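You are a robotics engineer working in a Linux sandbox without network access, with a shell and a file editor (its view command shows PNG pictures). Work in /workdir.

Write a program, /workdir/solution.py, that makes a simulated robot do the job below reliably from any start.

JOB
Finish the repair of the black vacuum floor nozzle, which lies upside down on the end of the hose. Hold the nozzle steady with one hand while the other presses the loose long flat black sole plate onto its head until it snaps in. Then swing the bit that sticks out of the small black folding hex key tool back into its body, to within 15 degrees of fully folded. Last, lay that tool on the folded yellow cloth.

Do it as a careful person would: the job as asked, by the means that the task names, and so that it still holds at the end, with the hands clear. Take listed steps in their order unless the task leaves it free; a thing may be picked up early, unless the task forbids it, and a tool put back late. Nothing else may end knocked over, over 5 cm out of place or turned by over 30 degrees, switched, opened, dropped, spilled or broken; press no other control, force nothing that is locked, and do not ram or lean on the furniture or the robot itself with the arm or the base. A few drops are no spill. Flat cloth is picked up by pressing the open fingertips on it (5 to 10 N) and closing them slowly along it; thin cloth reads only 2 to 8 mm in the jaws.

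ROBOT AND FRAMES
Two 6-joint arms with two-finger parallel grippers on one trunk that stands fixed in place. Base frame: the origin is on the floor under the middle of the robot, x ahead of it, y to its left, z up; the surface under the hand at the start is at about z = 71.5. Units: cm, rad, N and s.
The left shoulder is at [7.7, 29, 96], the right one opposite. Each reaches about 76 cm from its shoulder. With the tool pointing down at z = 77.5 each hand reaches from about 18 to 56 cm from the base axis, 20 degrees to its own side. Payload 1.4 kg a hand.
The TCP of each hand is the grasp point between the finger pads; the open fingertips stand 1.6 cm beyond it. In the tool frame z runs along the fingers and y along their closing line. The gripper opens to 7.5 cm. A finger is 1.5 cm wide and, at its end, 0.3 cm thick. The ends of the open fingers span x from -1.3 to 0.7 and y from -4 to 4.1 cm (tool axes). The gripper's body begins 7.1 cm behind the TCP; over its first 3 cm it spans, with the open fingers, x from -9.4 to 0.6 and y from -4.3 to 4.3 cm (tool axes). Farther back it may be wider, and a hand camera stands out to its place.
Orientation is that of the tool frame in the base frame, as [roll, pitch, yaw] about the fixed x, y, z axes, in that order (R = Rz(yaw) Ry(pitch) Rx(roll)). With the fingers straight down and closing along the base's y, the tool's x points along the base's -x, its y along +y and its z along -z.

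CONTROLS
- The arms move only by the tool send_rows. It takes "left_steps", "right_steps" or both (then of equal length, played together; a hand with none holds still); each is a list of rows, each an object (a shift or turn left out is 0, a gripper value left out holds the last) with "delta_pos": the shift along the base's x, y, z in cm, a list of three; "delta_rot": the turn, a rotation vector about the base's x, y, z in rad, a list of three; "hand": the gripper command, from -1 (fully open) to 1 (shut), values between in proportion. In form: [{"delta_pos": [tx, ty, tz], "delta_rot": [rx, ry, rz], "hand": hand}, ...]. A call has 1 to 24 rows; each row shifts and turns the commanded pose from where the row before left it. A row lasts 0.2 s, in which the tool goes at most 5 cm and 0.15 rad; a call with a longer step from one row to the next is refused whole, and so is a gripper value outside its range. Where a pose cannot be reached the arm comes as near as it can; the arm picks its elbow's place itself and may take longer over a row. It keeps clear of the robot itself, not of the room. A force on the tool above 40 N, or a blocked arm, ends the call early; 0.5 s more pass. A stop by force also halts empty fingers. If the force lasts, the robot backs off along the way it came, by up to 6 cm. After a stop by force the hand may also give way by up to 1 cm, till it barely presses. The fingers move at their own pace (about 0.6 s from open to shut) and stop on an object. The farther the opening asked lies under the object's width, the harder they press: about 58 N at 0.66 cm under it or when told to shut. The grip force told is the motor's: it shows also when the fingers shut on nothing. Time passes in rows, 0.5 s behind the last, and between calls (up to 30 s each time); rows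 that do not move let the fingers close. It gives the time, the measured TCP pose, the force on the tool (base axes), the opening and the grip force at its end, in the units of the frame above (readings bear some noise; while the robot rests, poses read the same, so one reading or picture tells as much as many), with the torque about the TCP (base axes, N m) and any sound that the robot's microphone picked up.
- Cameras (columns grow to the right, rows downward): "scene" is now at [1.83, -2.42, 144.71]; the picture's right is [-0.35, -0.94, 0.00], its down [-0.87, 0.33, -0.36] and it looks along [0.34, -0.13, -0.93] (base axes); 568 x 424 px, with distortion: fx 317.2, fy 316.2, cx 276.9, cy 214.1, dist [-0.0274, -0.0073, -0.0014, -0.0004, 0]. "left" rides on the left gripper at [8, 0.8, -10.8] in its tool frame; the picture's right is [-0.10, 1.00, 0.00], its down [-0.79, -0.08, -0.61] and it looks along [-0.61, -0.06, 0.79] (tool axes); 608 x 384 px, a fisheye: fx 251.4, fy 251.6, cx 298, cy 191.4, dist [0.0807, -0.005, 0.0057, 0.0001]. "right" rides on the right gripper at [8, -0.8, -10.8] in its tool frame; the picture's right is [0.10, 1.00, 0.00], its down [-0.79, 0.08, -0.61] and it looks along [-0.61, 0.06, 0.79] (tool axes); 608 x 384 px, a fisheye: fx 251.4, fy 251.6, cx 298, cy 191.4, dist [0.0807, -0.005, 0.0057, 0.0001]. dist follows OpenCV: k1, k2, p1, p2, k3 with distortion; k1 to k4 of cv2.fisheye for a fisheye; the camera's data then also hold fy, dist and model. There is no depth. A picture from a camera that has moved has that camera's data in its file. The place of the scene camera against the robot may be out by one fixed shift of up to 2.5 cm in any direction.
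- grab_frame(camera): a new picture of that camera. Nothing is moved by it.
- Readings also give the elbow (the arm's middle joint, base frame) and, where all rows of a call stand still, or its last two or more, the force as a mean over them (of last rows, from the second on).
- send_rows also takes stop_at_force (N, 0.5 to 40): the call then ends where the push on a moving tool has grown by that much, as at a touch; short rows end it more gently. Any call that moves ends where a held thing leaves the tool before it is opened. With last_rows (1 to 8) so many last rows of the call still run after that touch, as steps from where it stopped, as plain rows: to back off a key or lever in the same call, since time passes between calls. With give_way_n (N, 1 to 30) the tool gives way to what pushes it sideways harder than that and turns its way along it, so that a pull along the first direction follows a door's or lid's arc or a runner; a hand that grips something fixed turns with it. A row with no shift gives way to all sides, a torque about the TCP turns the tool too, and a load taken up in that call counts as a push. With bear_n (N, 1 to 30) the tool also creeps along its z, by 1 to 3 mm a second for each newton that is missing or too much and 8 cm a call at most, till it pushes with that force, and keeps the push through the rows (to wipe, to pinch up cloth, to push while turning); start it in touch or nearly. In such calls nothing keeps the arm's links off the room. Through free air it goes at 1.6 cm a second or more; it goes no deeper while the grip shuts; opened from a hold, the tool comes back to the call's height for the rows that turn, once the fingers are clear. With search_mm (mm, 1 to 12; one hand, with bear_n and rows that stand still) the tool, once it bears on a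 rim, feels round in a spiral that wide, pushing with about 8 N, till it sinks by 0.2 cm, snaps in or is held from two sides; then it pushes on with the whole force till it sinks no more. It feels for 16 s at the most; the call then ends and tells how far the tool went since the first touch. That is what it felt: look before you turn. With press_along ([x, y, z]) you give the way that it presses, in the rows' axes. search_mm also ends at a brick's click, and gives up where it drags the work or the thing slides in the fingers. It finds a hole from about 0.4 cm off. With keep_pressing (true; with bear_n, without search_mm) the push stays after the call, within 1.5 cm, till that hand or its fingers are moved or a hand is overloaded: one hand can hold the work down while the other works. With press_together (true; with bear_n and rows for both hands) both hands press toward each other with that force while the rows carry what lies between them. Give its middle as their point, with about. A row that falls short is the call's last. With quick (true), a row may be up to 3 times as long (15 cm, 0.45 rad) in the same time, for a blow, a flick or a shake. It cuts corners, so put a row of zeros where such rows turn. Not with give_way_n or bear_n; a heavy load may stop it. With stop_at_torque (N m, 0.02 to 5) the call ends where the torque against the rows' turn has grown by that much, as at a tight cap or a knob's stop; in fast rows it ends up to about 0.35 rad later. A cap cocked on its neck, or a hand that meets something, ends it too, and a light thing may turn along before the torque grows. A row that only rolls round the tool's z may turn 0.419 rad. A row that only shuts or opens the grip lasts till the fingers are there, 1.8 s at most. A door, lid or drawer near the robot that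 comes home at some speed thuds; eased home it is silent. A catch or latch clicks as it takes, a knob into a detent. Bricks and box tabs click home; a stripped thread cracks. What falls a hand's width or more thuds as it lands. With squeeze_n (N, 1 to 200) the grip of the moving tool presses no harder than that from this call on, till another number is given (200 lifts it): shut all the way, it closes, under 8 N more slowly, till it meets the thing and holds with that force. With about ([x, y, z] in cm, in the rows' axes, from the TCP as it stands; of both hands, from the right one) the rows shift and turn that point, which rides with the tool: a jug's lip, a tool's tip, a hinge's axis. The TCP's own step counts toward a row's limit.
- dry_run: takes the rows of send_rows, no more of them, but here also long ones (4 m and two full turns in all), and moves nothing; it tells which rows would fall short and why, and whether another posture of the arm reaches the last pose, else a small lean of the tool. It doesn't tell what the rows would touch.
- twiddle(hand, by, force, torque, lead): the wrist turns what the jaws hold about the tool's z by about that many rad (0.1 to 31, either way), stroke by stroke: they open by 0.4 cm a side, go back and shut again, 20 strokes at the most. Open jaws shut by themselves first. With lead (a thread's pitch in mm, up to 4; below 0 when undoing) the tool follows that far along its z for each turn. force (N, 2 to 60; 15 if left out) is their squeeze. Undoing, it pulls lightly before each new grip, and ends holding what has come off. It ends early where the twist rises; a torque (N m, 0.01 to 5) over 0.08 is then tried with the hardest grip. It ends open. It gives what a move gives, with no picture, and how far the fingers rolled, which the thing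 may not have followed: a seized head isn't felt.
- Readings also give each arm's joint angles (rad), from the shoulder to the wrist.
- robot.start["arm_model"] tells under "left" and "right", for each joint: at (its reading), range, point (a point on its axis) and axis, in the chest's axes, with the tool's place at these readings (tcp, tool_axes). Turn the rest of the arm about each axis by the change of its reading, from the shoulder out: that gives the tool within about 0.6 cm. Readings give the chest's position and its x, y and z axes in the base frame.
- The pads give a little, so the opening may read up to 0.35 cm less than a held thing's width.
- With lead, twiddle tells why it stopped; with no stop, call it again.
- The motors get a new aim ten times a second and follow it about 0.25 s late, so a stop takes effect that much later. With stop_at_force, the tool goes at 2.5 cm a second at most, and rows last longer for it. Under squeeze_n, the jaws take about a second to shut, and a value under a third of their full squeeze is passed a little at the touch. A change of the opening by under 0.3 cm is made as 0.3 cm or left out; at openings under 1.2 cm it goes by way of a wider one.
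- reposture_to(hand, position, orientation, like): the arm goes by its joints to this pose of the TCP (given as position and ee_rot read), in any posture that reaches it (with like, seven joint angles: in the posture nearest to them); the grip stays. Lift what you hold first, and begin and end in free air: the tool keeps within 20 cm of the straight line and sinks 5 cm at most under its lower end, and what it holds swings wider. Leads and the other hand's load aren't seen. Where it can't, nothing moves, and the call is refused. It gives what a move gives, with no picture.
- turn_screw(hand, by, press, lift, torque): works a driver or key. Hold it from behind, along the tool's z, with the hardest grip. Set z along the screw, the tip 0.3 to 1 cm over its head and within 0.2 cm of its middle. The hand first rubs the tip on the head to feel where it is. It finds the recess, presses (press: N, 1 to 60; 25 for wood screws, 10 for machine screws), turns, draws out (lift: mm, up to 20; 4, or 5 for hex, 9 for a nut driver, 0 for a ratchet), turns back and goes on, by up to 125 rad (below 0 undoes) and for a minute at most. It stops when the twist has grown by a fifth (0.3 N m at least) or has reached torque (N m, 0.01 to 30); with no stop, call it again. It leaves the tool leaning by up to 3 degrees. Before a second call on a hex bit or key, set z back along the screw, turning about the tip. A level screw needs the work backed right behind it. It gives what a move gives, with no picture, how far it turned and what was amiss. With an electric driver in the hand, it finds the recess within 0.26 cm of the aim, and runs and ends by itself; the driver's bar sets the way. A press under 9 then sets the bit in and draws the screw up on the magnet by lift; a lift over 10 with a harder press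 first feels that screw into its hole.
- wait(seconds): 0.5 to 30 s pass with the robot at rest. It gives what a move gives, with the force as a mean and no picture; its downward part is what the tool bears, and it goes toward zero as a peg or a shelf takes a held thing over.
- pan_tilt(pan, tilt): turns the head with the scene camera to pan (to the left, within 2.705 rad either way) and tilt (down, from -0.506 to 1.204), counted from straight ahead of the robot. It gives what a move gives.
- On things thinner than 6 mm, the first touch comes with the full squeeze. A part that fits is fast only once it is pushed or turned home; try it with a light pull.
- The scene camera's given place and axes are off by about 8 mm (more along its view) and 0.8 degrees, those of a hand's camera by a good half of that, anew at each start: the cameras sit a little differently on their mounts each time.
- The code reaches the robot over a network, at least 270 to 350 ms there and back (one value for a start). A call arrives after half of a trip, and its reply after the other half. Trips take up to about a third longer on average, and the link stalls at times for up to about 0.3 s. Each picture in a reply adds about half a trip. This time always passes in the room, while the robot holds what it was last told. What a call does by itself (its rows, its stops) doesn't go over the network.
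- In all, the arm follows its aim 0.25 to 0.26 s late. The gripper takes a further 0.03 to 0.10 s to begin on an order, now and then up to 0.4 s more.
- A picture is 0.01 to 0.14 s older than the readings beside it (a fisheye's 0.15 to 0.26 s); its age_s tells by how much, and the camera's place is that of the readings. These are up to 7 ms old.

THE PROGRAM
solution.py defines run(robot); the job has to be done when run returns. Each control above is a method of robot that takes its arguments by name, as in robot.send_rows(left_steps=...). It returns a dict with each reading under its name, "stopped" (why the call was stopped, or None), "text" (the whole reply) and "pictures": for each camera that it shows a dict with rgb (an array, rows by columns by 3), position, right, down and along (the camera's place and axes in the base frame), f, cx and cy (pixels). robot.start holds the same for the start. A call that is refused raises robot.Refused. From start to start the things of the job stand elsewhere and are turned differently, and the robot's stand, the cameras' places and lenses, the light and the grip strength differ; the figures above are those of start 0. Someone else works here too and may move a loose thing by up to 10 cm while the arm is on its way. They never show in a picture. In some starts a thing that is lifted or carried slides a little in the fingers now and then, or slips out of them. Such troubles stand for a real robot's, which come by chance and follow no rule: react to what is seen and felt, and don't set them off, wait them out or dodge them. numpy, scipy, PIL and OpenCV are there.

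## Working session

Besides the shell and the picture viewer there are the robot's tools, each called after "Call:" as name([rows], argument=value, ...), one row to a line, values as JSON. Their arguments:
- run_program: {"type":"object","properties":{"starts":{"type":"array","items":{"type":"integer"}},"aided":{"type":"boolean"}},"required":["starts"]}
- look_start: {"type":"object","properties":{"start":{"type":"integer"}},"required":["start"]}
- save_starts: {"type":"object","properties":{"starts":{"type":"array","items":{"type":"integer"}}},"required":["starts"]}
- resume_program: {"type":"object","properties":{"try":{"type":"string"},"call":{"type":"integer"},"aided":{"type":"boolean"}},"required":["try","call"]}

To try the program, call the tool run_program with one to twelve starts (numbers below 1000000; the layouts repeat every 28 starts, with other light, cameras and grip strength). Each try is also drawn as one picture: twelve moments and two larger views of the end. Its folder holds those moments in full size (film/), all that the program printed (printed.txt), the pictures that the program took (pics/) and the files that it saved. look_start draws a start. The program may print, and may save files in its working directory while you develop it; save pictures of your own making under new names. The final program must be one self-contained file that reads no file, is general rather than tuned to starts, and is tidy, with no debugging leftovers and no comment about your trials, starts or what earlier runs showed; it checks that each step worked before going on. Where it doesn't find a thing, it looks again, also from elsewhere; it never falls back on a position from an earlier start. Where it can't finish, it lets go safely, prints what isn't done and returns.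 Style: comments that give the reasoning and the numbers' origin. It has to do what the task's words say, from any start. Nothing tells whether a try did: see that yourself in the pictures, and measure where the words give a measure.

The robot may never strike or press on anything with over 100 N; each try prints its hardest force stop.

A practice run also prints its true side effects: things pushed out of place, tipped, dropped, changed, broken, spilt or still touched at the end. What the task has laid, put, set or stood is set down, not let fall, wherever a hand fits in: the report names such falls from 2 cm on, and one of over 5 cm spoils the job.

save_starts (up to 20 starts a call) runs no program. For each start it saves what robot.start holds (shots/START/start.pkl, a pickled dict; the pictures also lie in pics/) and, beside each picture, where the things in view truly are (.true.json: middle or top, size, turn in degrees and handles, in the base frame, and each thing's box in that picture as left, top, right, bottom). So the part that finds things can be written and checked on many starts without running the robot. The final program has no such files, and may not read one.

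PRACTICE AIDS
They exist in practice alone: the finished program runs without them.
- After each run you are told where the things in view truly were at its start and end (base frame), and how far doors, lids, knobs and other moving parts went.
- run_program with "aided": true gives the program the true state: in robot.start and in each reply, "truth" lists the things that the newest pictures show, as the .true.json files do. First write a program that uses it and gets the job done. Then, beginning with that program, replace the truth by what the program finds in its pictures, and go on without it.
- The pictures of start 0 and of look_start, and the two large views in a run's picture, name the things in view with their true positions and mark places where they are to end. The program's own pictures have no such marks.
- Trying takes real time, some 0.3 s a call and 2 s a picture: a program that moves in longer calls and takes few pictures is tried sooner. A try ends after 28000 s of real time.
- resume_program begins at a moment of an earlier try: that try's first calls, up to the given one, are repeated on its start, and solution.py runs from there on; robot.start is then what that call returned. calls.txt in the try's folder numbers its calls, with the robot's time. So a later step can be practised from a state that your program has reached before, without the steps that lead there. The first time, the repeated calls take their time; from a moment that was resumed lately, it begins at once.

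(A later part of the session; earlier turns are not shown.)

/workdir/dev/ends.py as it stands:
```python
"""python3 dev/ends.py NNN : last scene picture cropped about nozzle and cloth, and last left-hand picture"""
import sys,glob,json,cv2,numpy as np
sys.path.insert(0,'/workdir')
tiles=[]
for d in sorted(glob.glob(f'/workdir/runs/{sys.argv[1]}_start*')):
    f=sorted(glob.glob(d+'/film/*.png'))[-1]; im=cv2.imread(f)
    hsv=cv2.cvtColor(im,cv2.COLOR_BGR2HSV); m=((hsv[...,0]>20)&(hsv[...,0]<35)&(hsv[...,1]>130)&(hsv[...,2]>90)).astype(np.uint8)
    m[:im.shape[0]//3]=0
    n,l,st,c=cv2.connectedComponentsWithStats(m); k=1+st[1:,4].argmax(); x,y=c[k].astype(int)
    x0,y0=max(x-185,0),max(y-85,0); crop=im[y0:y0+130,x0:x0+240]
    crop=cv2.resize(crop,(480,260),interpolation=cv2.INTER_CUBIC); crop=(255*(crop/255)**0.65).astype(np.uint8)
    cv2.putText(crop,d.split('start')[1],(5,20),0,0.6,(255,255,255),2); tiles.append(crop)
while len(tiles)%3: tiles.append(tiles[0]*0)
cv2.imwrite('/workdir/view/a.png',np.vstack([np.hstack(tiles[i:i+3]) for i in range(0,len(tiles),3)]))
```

View /workdir/runs/076_start71025/film.png

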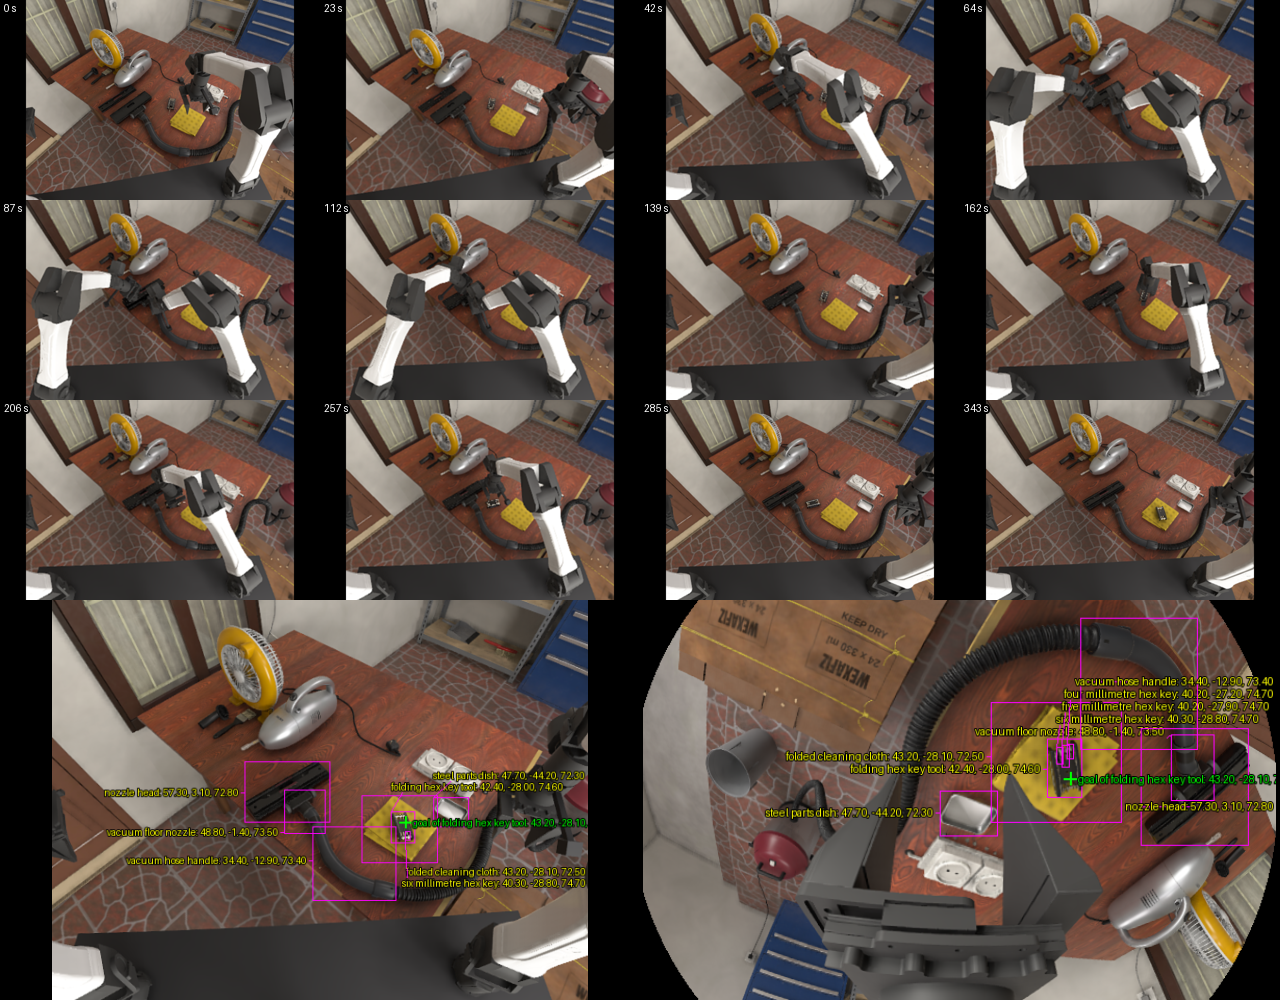

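Call:
run_program(starts=[71029,71030,71031,71032,71033,71034,71035,71036,71037])

```text
start 71029: the program ran to its end; ended at 306 s after 192 calls; force stops 0; side effects: none; picture: runs/077_start71029/film.png
truly, at the start (base frame, cm): vacuum floor nozzle middle [45.2, -5.0, 73.5], turned 105.0 degrees; nozzle head middle [53.7, -0.6, 72.8], turned to 0.0 degrees (shut -14.0, open 14.0); folding hex key tool middle [52.7, -24.1, 72.6], turned -108.0 degrees; folded cleaning cloth middle [39.6, -31.1, 72.5], turned -135.0 degrees; vacuum hose handle middle [30.8, -16.5, 73.4], turned 105.0 degrees; near nozzle wheel middle [46.4, -0.2, 74.4], turned to 0.0 degrees (shut 0.0, open 360.0); six millimetre hex key middle [50.5, -24.1, 72.7], turned to 0.0 degrees (shut 0.0, open 180.0); far nozzle wheel middle [51.4, -7.5, 74.4], turned to 0.0 degrees (shut 0.0, open 360.0); steel parts dish middle [44.2, -47.7, 72.3], turned -131.0 degrees; nozzle sole plate middle [63.0, 7.8, 72.0], turned -135.0 degrees
truly, at the end (base frame, cm): vacuum floor nozzle middle [45.1, -4.6, 73.5], turned 105.0 degrees; nozzle head middle [53.6, -0.2, 72.8], turned to -0.0 degrees (shut -14.0, open 14.0); fold-out cross-head bit middle [37.2, -30.5, 74.3], turned to 12.8 degrees (shut 0.0, open 180.0); folding hex key tool middle [38.6, -30.7, 74.6], turned 92.0 degrees; folded cleaning cloth middle [39.6, -30.6, 72.5], turned -135.0 degrees; three millimetre hex key middle [36.5, -29.8, 74.7], turned to 0.1 degrees (shut 0.0, open 180.0); six millimetre hex key middle [40.7, -30.0, 74.7], turned to 0.1 degrees (shut 0.0, open 180.0); steel parts dish middle [44.2, -47.7, 72.3], turned -131.0 degrees; vacuum hose handle middle [30.8, -16.2, 73.4],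 turned 106.0 degrees
truly, parts that move: nozzle head turns from -14 (shut) to 14 (open) degrees: 0 at the start, 0 to 0.1 on the way, -0 at the end; near nozzle wheel turns from 0 (shut) to 360 (open) degrees: 0 at the start, 0 to 0 on the way, 0 at the end; six millimetre hex key turns from 0 (shut) to 180 (open) degrees: 0 at the start, 0 to 0.1 on the way, 0.1 at the end; far nozzle wheel turns from 0 (shut) to 360 (open) degrees: 0 at the start, 0 to 0 on the way, 0 at the end; fold-out cross-head bit turns from 0 (shut) to 180 (open) degrees: 178 at the start, 12.7 to 180 on the way, 12.8 at the end; five millimetre hex key turns from 0 (shut) to 180 (open) degrees: 0 at the start, 0 to 0.1 on the way, 0.1 at the end; four millimetre hex key turns from 0 (shut) to 180 (open) degrees: 0 at the start, 0 to 0.1 on the way, 0.1 at the end; two millimetre hex key turns from 0 (shut) to 180 (open) degrees: 0 at the start, 0 to 0.1 on the way, 0.1 at the end
Done: the sole plate is snapped in, and the folded tool lies on the cloth.

start 71030: the program ran to its end; ended at 314 s after 197 calls; force stops 0; side effects: none; picture: runs/077_start71030/film.png
truly, at the start (base frame, cm): vacuum floor nozzle middle [41.7, -1.5, 73.5], turned 105.0 degrees; nozzle head middle [50.2, 2.9, 72.8], turned to 0.0 degrees (shut -14.0, open 14.0); folding hex key tool middle [50.6, -18.9, 72.6], turned -26.0 degrees; folded cleaning cloth middle [36.1, -27.6, 72.5], turned -135.0 degrees; vacuum hose handle middle [27.3, -13.0, 73.4], turned 105.0 degrees; near nozzle wheel middle [42.9, 3.4, 74.4], turned to 0.0 degrees (shut 0.0, open 360.0); steel parts dish middle [40.7, -44.2, 72.3], turned -131.0 degrees; far nozzle wheel middle [47.9, -4.0, 74.4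], turned to 0.0 degrees (shut 0.0, open 360.0); nozzle sole plate middle [59.5, 11.4, 72.0], turned -135.0 degrees
truly, at the end (base frame, cm): vacuum floor nozzle middle [41.6, -1.2, 73.5], turned 105.0 degrees; nozzle head middle [50.1, 3.3, 72.8], turned to -0.0 degrees (shut -14.0, open 14.0); fold-out cross-head bit middle [37.2, -27.5, 74.3], turned to 12.4 degrees (shut 0.0, open 180.0); folding hex key tool middle [35.8, -27.5, 74.6], turned -84.0 degrees; folded cleaning cloth middle [36.1, -27.6, 72.5], turned -135.0 degrees; six millimetre hex key middle [33.8, -28.3, 74.7], turned to 0.1 degrees (shut 0.0, open 180.0); five millimetre hex key middle [33.7, -27.4, 74.7], turned to 0.1 degrees (shut 0.0, open 180.0); four millimetre hex key middle [33.6, -26.8, 74.7], turned to 0.1 degrees (shut 0.0, open 180.0); three millimetre hex key middle [38.0, -28.2, 74.7], turned to 0.1 degrees (shut 0.0, open 180.0); steel parts dish middle [40.7, -44.2, 72.3], turned -131.0 degrees; vacuum hose handle middle [27.2, -12.8, 73.4], turned 105.0 degrees; plastic chip middle [25.9, -4.8, 71.6], turned -165.0 degrees
truly, parts that move: nozzle head turns from -14 (shut) to 14 (open) degrees: 0 at the start, 0 to 0.1 on the way, -0 at the end; near nozzle wheel turns from 0 (shut) to 360 (open) degrees: 0 at the start, 0 to 0 on the way, 0 at the end; far nozzle wheel turns from 0 (shut) to 360 (open) degrees: 0 at the start, 0 to 0 on the way, 0 at the end; fold-out cross-head bit turns from 0 (shut) to 180 (open) degrees: 178 at the start, 12.3 to 179.1 on the way, 12.4 at the end; five millimetre hex key turns from 0 (shut) to 180 (open) degrees: 0 at the start, 0 to 0.1 on the way, 0.1 at the end; six millimetre hex key turns from 0 (shut) to 180 (open) degrees: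 0 at the start, 0 to 0.1 on the way, 0.1 at the end; three millimetre hex key turns from 0 (shut) to 180 (open) degrees: 0 at the start, 0 to 0.1 on the way, 0.1 at the end; hand vacuum switch turns from -11 (shut) to 11 (open) degrees: -11 at the start, -11 to -11 on the way, -11 at the end
Done: the sole plate is snapped in, and the folded tool lies on the cloth.

start 71031: the program ran to its end; ended at 297 s after 187 calls; force stops 0; side effects: none; picture: runs/077_start71031/film.png
truly, at the start (base frame, cm): vacuum floor nozzle middle [45.2, -5.0, 73.5], turned 105.0 degrees; nozzle head middle [53.7, -0.6, 72.8], turned to 0.0 degrees (shut -14.0, open 14.0); folding hex key tool middle [59.2, -18.7, 72.6], turned -56.0 degrees; folded cleaning cloth middle [39.6, -31.1, 72.5], turned -135.0 degrees; vacuum hose handle middle [30.8, -16.5, 73.4], turned 105.0 degrees; near nozzle wheel middle [46.4, -0.2, 74.4], turned to 0.0 degrees (shut 0.0, open 360.0); far nozzle wheel middle [51.4, -7.5, 74.4], turned to 0.0 degrees (shut 0.0, open 360.0); steel parts dish middle [44.2, -47.7, 72.3], turned -131.0 degrees
truly, at the end (base frame, cm): vacuum floor nozzle middle [45.2, -4.8, 73.5], turned 105.0 degrees; nozzle head middle [53.6, -0.4, 72.8], turned to -0.0 degrees (shut -14.0, open 14.0); folding hex key tool middle [38.2, -30.8, 74.6], turned -89.0 degrees; folded cleaning cloth middle [39.6, -31.0, 72.5], turned -135.0 degrees; six millimetre hex key middle [36.1, -31.5, 74.7], turned to 0.1 degrees (shut 0.0, open 180.0); five millimetre hex key middle [36.1, -30.6, 74.7], turned to 0.1 degrees (shut 0.0, open 180.0); four millimetre hex key middle [36.1, -29.9, 74.7], turned to 0.1 degrees (shut 0.0, open 180.0); steel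 parts dish middle [44.2, -47.7, 72.3], turned -131.0 degrees; vacuum hose handle middle [30.8, -16.4, 73.4], turned 105.0 degrees
truly, parts that move: nozzle head turns from -14 (shut) to 14 (open) degrees: 0 at the start, -0.1 to 0 on the way, -0 at the end; near nozzle wheel turns from 0 (shut) to 360 (open) degrees: 0 at the start, 0 to 0 on the way, 0 at the end; far nozzle wheel turns from 0 (shut) to 360 (open) degrees: 0 at the start, 0 to 0 on the way, 0 at the end; fold-out cross-head bit turns from 0 (shut) to 180 (open) degrees: 178 at the start, 12.4 to 180 on the way, 12.5 at the end; six millimetre hex key turns from 0 (shut) to 180 (open) degrees: 0 at the start, 0 to 0.1 on the way, 0.1 at the end; hand vacuum switch turns from -11 (shut) to 11 (open) degrees: -11 at the start, -11 to -11 on the way, -11 at the end; four millimetre hex key turns from 0 (shut) to 180 (open) degrees: 0 at the start, 0 to 0.1 on the way, 0.1 at the end; five millimetre hex key turns from 0 (shut) to 180 (open) degrees: 0 at the start, 0 to 0.1 on the way, 0.1 at the end
Done: the sole plate is snapped in, and the folded tool lies on the cloth.

start 71032: the program ran to its end; ended at 332 s after 207 calls; force stops 0; side effects: none; picture: runs/077_start71032/film.png
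truly, at the start (base frame, cm): vacuum floor nozzle middle [48.8, -1.5, 73.5], turned 105.0 degrees; nozzle head middle [57.2, 2.9, 72.8], turned to 0.0 degrees (shut -14.0, open 14.0); folding hex key tool middle [57.8, -19.6, 72.6], turned -7.0 degrees; folded cleaning cloth middle [43.1, -27.6, 72.5], turned -135.0 degrees; near nozzle wheel middle [49.9, 3.4, 74.4], turned to 0.0 degrees (shut 0.0, open 360.0); vacuum hose handle middle [34.3, -13.0, 73.4], turned 105.0 degrees; far nozzle wheel middle [54.9, -4.0, 74.4], turned to 0.0 degrees (shut 0.0, open 360.0); nozzle sole plate middle [66.5, 11.4, 72.0], turned -135.0 degrees; steel parts dish middle [47.7, -44.2, 72.3], turned -131.0 degrees
truly, at the end (base frame, cm): vacuum floor nozzle middle [48.8, -1.0, 73.5], turned 104.0 degrees; nozzle head middle [57.4, 3.2, 72.8], turned to -0.0 degrees (shut -14.0, open 14.0); fold-out cross-head bit middle [42.1, -27.5, 74.3], turned to 12.1 degrees (shut 0.0, open 180.0); folding hex key tool middle [43.5, -27.5, 74.6], turned 98.0 degrees; folded cleaning cloth middle [43.1, -27.5, 72.5], turned -135.0 degrees; steel parts dish middle [47.7, -44.2, 72.3], turned -131.0 degrees; vacuum hose handle middle [34.4, -12.5, 73.4], turned 106.0 degrees; plastic chip middle [33.0, -4.8, 71.6], turned -165.0 degrees
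truly, parts that move: nozzle head turns from -14 (shut) to 14 (open) degrees: 0 at the start, 0 to 0 on the way, -0 at the end; near nozzle wheel turns from 0 (shut) to 360 (open) degrees: 0 at the start, 0 to 0 on the way, 0 at the end; far nozzle wheel turns from 0 (shut) to 360 (open) degrees: 0 at the start, 0 to 0 on the way, 0 at the end; fold-out cross-head bit turns from 0 (shut) to 180 (open) degrees: 178 at the start, 12 to 179.4 on the way, 12.1 at the end; two millimetre hex key turns from 0 (shut) to 180 (open) degrees: 0 at the start, 0 to 0.1 on the way, 0.1 at the end; three millimetre hex key turns from 0 (shut) to 180 (open) degrees: 0 at the start, 0 to 0.1 on the way, 0.1 at the end; four millimetre hex key turns from 0 (shut) to 180 (open) degrees: 0 at the start, 0 to 0.1 on the way, 0.1 at the end; five millimetre hex key turns from 0 (shut) to 180 (open) degrees: 0 at the start, 0 to 0.1 on the way, 0.1 at the end
Done: the sole plate is snapped in, and the folded tool lies on the cloth.

start 71033: the program ran to its end; ended at 369 s after 240 calls; force stops 0; side effects: none; picture: runs/077_start71033/film.png
truly, at the start (base frame, cm): vacuum floor nozzle middle [48.8, -1.5, 73.5], turned 105.0 degrees; nozzle head middle [57.2, 2.9, 72.8], turned to 0.0 degrees (shut -14.0, open 14.0); folding hex key tool middle [60.9, -19.2, 72.6], turned 134.0 degrees; folded cleaning cloth middle [43.1, -27.6, 72.5], turned -135.0 degrees; vacuum hose handle middle [34.3, -13.0, 73.4], turned 105.0 degrees; far nozzle wheel middle [54.9, -4.0, 74.4], turned to 0.0 degrees (shut 0.0, open 360.0); steel parts dish middle [47.7, -44.2, 72.3], turned -131.0 degrees; near nozzle wheel middle [49.9, 3.4, 74.4], turned to 0.0 degrees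 (shut 0.0, open 360.0)
truly, at the end (base frame, cm): vacuum floor nozzle middle [49.0, -1.5, 73.5], turned 105.0 degrees; nozzle head middle [57.5, 2.9, 72.8], turned to -0.0 degrees (shut -14.0, open 14.0); folding hex key tool middle [42.4, -27.9, 74.6], turned -86.0 degrees; folded cleaning cloth middle [43.1, -27.6, 72.5], turned -135.0 degrees; six millimetre hex key middle [40.4, -28.6, 74.7], turned to 0.2 degrees (shut 0.0, open 180.0); five millimetre hex key middle [40.3, -27.7, 74.7], turned to 0.2 degrees (shut 0.0, open 180.0); four millimetre hex key middle [40.3, -27.1, 74.7], turned to 0.2 degrees (shut 0.0, open 180.0); steel parts dish middle [47.7, -44.2, 72.3], turned -131.0 degrees; vacuum hose handle middle [34.5, -13.0, 73.4], turned 105.0 degrees; plastic chip middle [33.0, -4.8, 71.6], turned -165.0 degrees
truly, parts that move: nozzle head turns from -14 (shut) to 14 (open) degrees: 0 at the start, -0.5 to 0 on the way, -0 at the end; far nozzle wheel turns from 0 (shut) to 360 (open) degrees: 0 at the start, 0 to 0 on the way, 0 at the end; near nozzle wheel turns from 0 (shut) to 360 (open) degrees: 0 at the start, 0 to 0 on the way, 0 at the end; fold-out cross-head bit turns from 0 (shut) to 180 (open) degrees: 178 at the start, 12.7 to 178.2 on the way, 12.8 at the end; two millimetre hex key turns from 0 (shut) to 180 (open) degrees: 0 at the start, 0 to 0.2 on the way, 0.2 at the end; six millimetre hex key turns from 0 (shut) to 180 (open) degrees: 0 at the start, 0 to 0.2 on the way, 0.2 at the end; three millimetre hex key turns from 0 (shut) to 180 (open) degrees: 0 at the start, 0 to 0.2 on the way, 0.2 at the end; five millimetre hex key turns from 0 (shut) to 180 (open) degrees: 0 at the start, 0 to 0.2 on the way, 0.2 at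 the end
Done: the sole plate is snapped in, and the folded tool lies on the cloth.

start 71034: the program ran to its end; ended at 315 s after 194 calls; force stops 0; side effects: none; picture: runs/077_start71034/film.png
truly, at the start (base frame, cm): vacuum floor nozzle middle [41.7, -1.5, 73.5], turned 105.0 degrees; nozzle head middle [50.2, 2.9, 72.8], turned to 0.0 degrees (shut -14.0, open 14.0); folding hex key tool middle [54.4, -18.5, 72.6], turned -105.0 degrees; folded cleaning cloth middle [36.1, -27.6, 72.5], turned -135.0 degrees; vacuum hose handle middle [27.3, -13.0, 73.4], turned 105.0 degrees; six millimetre hex key middle [52.2, -18.5, 72.7], turned to 0.0 degrees (shut 0.0, open 180.0); far nozzle wheel middle [47.9, -4.0, 74.4], turned to 0.0 degrees (shut 0.0, open 360.0); steel parts dish middle [40.7, -44.2, 72.3], turned -131.0 degrees; near nozzle wheel middle [42.9, 3.4, 74.4], turned to 0.0 degrees (shut 0.0, open 360.0); black hand vacuum plug middle [67.5, -32.2, 73.4], turned 110.0 degrees
truly, at the end (base frame, cm): vacuum floor nozzle middle [41.7, -1.4, 73.5], turned 105.0 degrees; nozzle head middle [50.2, 3.0, 72.8], turned to -0.0 degrees (shut -14.0, open 14.0); fold-out cross-head bit middle [34.5, -27.1, 74.3], turned to 11.4 degrees (shut 0.0, open 180.0); folding hex key tool middle [35.9, -27.2, 74.6], turned 97.0 degrees; folded cleaning cloth middle [36.1, -27.4, 72.5], turned -135.0 degrees; two millimetre hex key middle [34.0, -28.3, 74.7], turned to 0.1 degrees (shut 0.0, open 180.0); three millimetre hex key middle [33.7, -26.5, 74.7], turned to 0.1 degrees (shut 0.0, open 180.0); steel parts dish middle [40.7, -44.2, 72.3], turned -131.0 degrees; five millimetre hex key middle [38.1, -27.2, 74.7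], turned to 0.1 degrees (shut 0.0, open 180.0); six millimetre hex key middle [37.9, -26.3, 74.7], turned to 0.1 degrees (shut 0.0, open 180.0); vacuum hose handle middle [27.3, -12.9, 73.4], turned 105.0 degrees
truly, parts that move: nozzle head turns from -14 (shut) to 14 (open) degrees: 0 at the start, -0.1 to 0 on the way, -0 at the end; six millimetre hex key turns from 0 (shut) to 180 (open) degrees: 0 at the start, 0 to 0.1 on the way, 0.1 at the end; far nozzle wheel turns from 0 (shut) to 360 (open) degrees: 0 at the start, 0 to 0 on the way, 0 at the end; near nozzle wheel turns from 0 (shut) to 360 (open) degrees: 0 at the start, 0 to 0 on the way, 0 at the end; fold-out cross-head bit turns from 0 (shut) to 180 (open) degrees: 178 at the start, 11.3 to 180 on the way, 11.4 at the end; five millimetre hex key turns from 0 (shut) to 180 (open) degrees: 0 at the start, 0 to 0.1 on the way, 0.1 at the end; four millimetre hex key turns from 0 (shut) to 180 (open) degrees: 0 at the start, 0 to 0.1 on the way, 0.1 at the end; two millimetre hex key turns from 0 (shut) to 180 (open) degrees: 0 at the start, 0 to 0.1 on the way, 0.1 at the end
Done: the sole plate is snapped in, and the folded tool lies on the cloth.

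start 71035: the program ran to its end; ended at 321 s after 195 calls; force stops 0; side effects: none; picture: runs/077_start71035/film.png
truly, at the start (base frame, cm): vacuum floor nozzle middle [45.2, 2.1, 73.5], turned 105.0 degrees; nozzle head middle [53.7, 6.5, 72.8], turned to 0.0 degrees (shut -14.0, open 14.0); folding hex key tool middle [55.0, -11.9, 72.6], turned -49.0 degrees; folded cleaning cloth middle [39.6, -24.0, 72.5], turned -135.0 degrees; near nozzle wheel middle [46.4, 6.9, 74.4], turned to 0.0 degrees (shut 0.0, open 360.0); vacuum hose handle middle [30.8, -9.4, 73.4], turned 105.0 degrees; far nozzle wheel middle [51.4, -0.5, 74.4], turned to 0.0 degrees (shut 0.0, open 360.0); steel parts dish middle [44.2, -40.7, 72.3], turned -131.0 degrees; nozzle sole plate middle [63.0, 14.9, 72.0], turned -135.0 degrees
truly, at the end (base frame, cm): vacuum floor nozzle middle [45.3, 2.1, 73.5], turned 105.0 degrees; nozzle head middle [53.8, 6.5, 72.8], turned to -0.0 degrees (shut -14.0, open 14.0); fold-out cross-head bit middle [37.6, -23.7, 74.3], turned to 12.0 degrees (shut 0.0, open 180.0); folding hex key tool middle [39.0, -23.7, 74.6], turned 101.0 degrees; folded cleaning cloth middle [39.6, -23.9, 72.5], turned -135.0 degrees; two millimetre hex key middle [37.1, -24.9, 74.7], turned to 0.1 degrees (shut 0.0, open 180.0); steel parts dish middle [44.2, -40.7, 72.3], turned -131.0 degrees; three millimetre hex key middle [36.8, -23.1, 74.7], turned to 0.1 degrees (shut 0.0, open 180.0); six millimetre hex key middle [41.0, -22.7, 74.7], turned to 0.1 degrees (shut 0.0, open 180.0); vacuum hose handle middle [30.9, -9.4, 73.4], turned 105.0 degrees
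truly, parts that move: nozzle head turns from -14 (shut) to 14 (open) degrees: 0 at the start, -0.1 to 0 on the way, -0 at the end; near nozzle wheel turns from 0 (shut) to 360 (open) degrees: 0 at the start, 0 to 0 on the way, 0 at the end; far nozzle wheel turns from 0 (shut) to 360 (open) degrees: 0 at the start, 0 to 0 on the way, 0 at the end; fold-out cross-head bit turns from 0 (shut) to 180 (open) degrees: 178 at the start, 11.9 to 178.8 on the way, 12 at the end; six millimetre hex key turns from 0 (shut) to 180 (open) degrees: 0 at the start, 0 to 0.1 on the way, 0.1 at the end; five millimetre hex key turns from 0 (shut) to 180 (open) degrees: 0 at the start, 0 to 0.1 on the way, 0.1 at the end; fan speed knob turns from 0 (shut) to 100 (open) degrees: 0 at the start, 0 to 0 on the way, 0 at the end; four millimetre hex key turns from 0 (shut) to 180 (open) degrees: 0 at the start, 0 to 0.1 on the way, 0.1 at the end
Done: the sole plate is snapped in, and the folded tool lies on the cloth.

start 71036: the program ran to its end; ended at 405 s after 261 calls; force stops 0; side effects: none; picture: runs/077_start71036/film.png
truly, at the start (base frame, cm): vacuum floor nozzle middle [35.5, -1.5, 73.5], turned 150.0 degrees; nozzle head middle [38.4, 7.6, 72.8], turned to 0.0 degrees (shut -14.0, open 14.0); folding hex key tool middle [55.8, -7.2, 72.6], turned 26.0 degrees; folded cleaning cloth middle [50.0, -24.0, 72.5], turned -90.0 degrees; vacuum hose handle middle [33.4, -19.9, 73.4], turned 150.0 degrees; near nozzle wheel middle [32.9, 2.7, 74.4], turned to 0.0 degrees (shut 0.0, open 360.0); far nozzle wheel middle [41.7, 1.0, 74.4], turned to 0.0 degrees (shut 0.0, open 360.0); nozzle sole plate middle [39.0, 20.1, 72.0], turned -90.0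 degrees; six millimetre hex key middle [57.2, -8.8, 72.7], turned to 0.0 degrees (shut 0.0, open 180.0); hand vacuum switch middle [58.9, 25.0, 86.4], turned to -11.0 degrees (shut -11.0, open 11.0); hand vacuum dust cup middle [50.4, 25.8, 76.8], turned -95.0 degrees; dust cup release button middle [58.8, 22.4, 82.6], slid to -0.0 (shut 0.0, open 0.3); clear-handled screwdriver middle [46.8, 31.1, 72.0], turned -99.0 degrees; fan speed knob middle [53.0, 39.4, 97.5], turned to 0.0 degrees (shut 0.0, open 100.0); steel parts dish middle [65.0, -32.5, 72.3], turned -86.0 degrees; silver hand vacuum middle [66.7, 24.3, 79.7], turned -95.0 degrees
truly, at the end (base frame, cm): vacuum floor nozzle middle [35.5, -1.4, 73.5], turned 151.0 degrees; nozzle head middle [38.2, 7.7, 72.8], turned to 0.0 degrees (shut -14.0, open 14.0); fold-out cross-head bit middle [51.7, -23.6, 74.3], turned to 12.3 degrees (shut 0.0, open 180.0); folding hex key tool middle [50.3, -23.6, 74.6], turned -82.0 degrees; folded cleaning cloth middle [50.0, -24.0, 72.5], turned -90.0 degrees; fan speed knob middle [53.0, 39.4, 97.5], turned to 0.0 degrees (shut 0.0, open 100.0); fan front grille middle [54.5, 45.2, 87.0], turned -91.0 degrees; black dusting brush attachment middle [43.2, 49.9, 73.4], turned -86.0 degrees; clear-handled screwdriver middle [46.8, 31.1, 72.0], turned -99.0 degrees; black-handled paint brush middle [46.0, 43.7, 72.1], turned -89.0 degrees; vacuum hose handle middle [33.5, -19.8, 73.4], turned 150.0 degrees; fan rotor middle [58.7, 45.2, 87.0], turned to -0.0 degrees (shut 0.0, open 360.0); six millimetre hex key middle [48.3, -24.5, 74.7], turned to 0.2 degrees (shut 0.0, open 180.0); five millimetre hex key middle [48.2, -23.6, 74.7], turned to 0.2 degrees (shut 0.0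, open 180.0); yellow desk fan middle [60.2, 45.1, 86.2], turned -91.0 degrees; hand vacuum dust cup middle [50.4, 25.8, 76.8], turned -95.0 degrees
truly, parts that move: nozzle head turns from -14 (shut) to 14 (open) degrees: 0 at the start, 0 to 0.2 on the way, 0 at the end; near nozzle wheel turns from 0 (shut) to 360 (open) degrees: 0 at the start, 0 to 0.1 on the way, 0.1 at the end; far nozzle wheel turns from 0 (shut) to 360 (open) degrees: 0 at the start, 0 to 0.1 on the way, 0.1 at the end; six millimetre hex key turns from 0 (shut) to 180 (open) degrees: 0 at the start, 0 to 0.2 on the way, 0.2 at the end; hand vacuum switch turns from -11 (shut) to 11 (open) degrees: -11 at the start, -11 to -11 on the way, -11 at the end; dust cup release button slides from 0 (shut) to 3 (open) mm: -0 at the start, -0 to -0 on the way, -0 at the end; fan speed knob turns from 0 (shut) to 100 (open) degrees: 0 at the start, 0 to 0 on the way, 0 at the end; fan rotor turns from 0 (shut) to 360 (open) degrees: -0 at the start, -0 to -0 on the way, -0 at the end
Done: the sole plate is snapped in, and the folded tool lies on the cloth.

start 71037: the program ran to its end; ended at 449 s after 288 calls; force stops 0; side effects: none; picture: runs/077_start71037/film.png
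truly, at the start (base frame, cm): vacuum floor nozzle middle [45.2, 2.1, 73.5], turned 105.0 degrees; nozzle head middle [53.7, 6.5, 72.8], turned to 0.0 degrees (shut -14.0, open 14.0); fold-out cross-head bit middle [54.2, -8.6, 72.5], turned to 178.0 degrees (shut 0.0, open 180.0); folding hex key tool middle [57.2, -12.9, 72.6], turned 37.0 degrees; folded cleaning cloth middle [39.6, -24.0, 72.5], turned -135.0 degrees; near nozzle wheel middle [46.4, 6.9, 74.4], turned to 0.0 degrees (shut 0.0, open 360.0); far nozzle wheel middle [51.4, -0.5, 74.4], turned to 0.0 degrees (shut 0.0, open 360.0); vacuum hose handle middle [30.8, -9.4, 73.4], turned 105.0 degrees; plastic chip middle [15.2, -22.7, 71.6], turned -165.0 degrees; nozzle sole plate middle [63.0, 14.9, 72.0], turned -135.0 degrees; steel parts dish middle [44.2, -40.7, 72.3], turned -131.0 degrees; hand vacuum dust cup middle [75.1, 10.9, 76.8], turned -140.0 degrees; clear-handled screwdriver middle [76.3, 17.2, 72.0], turned -144.0 degrees
truly, at the end (base frame, cm): vacuum floor nozzle middle [45.2, 2.3, 73.5], turned 105.0 degrees; nozzle head middle [53.7, 6.7, 72.8], turned to -0.0 degrees (shut -14.0, open 14.0); fold-out cross-head bit middle [40.6, -24.3, 74.3], turned to 12.8 degrees (shut 0.0, open 180.0); folding hex key tool middle [39.2, -24.4, 74.6], turned -80.0 degrees; folded cleaning cloth middle [39.6, -24.0, 72.5], turned -135.0 degrees; six millimetre hex key middle [37.3, -25.4, 74.7], turned to 0.2 degrees (shut 0.0, open 180.0); five millimetre hex key middle [37.1, -24.5, 74.7], turned to 0.2 degrees (shut 0.0, open 180.0); steel parts dish middle [44.2, -40.7, 72.3], turned -131.0 degrees; four millimetre hex key middle [37.0, -23.8, 74.7], turned to 0.2 degrees (shut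 0.0, open 180.0); vacuum hose handle middle [30.8, -9.3, 73.4], turned 105.0 degrees; near nozzle wheel middle [46.4, 7.2, 74.4], turned to 0.0 degrees (shut 0.0, open 360.0)
truly, parts that move: nozzle head turns from -14 (shut) to 14 (open) degrees: 0 at the start, 0 to 0.5 on the way, -0 at the end; fold-out cross-head bit turns from 0 (shut) to 180 (open) degrees: 178 at the start, 12.7 to 180 on the way, 12.8 at the end; near nozzle wheel turns from 0 (shut) to 360 (open) degrees: 0 at the start, 0 to 0 on the way, 0 at the end; far nozzle wheel turns from 0 (shut) to 360 (open) degrees: 0 at the start, 0 to 0 on the way, 0 at the end; fan speed knob turns from 0 (shut) to 100 (open) degrees: 0 at the start, 0 to 0 on the way, 0 at the end; three millimetre hex key turns from 0 (shut) to 180 (open) degrees: 0 at the start, 0 to 0.2 on the way, 0.2 at the end; two millimetre hex key turns from 0 (shut) to 180 (open) degrees: 0 at the start, 0 to 0.2 on the way, 0.2 at the end; six millimetre hex key turns from 0 (shut) to 180 (open) degrees: 0 at the start, 0 to 0.2 on the way, 0.2 at the end
laying the tool on the cloth: stopped in row 5 (right hand): the held thing left the tool; the commanded pose is now the measured one
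Done: the sole plate is snapped in, and the folded tool lies on the cloth.
```

```bash
cd /workdir; python3 dev/ends.py 077
```

```text
(no output)
```

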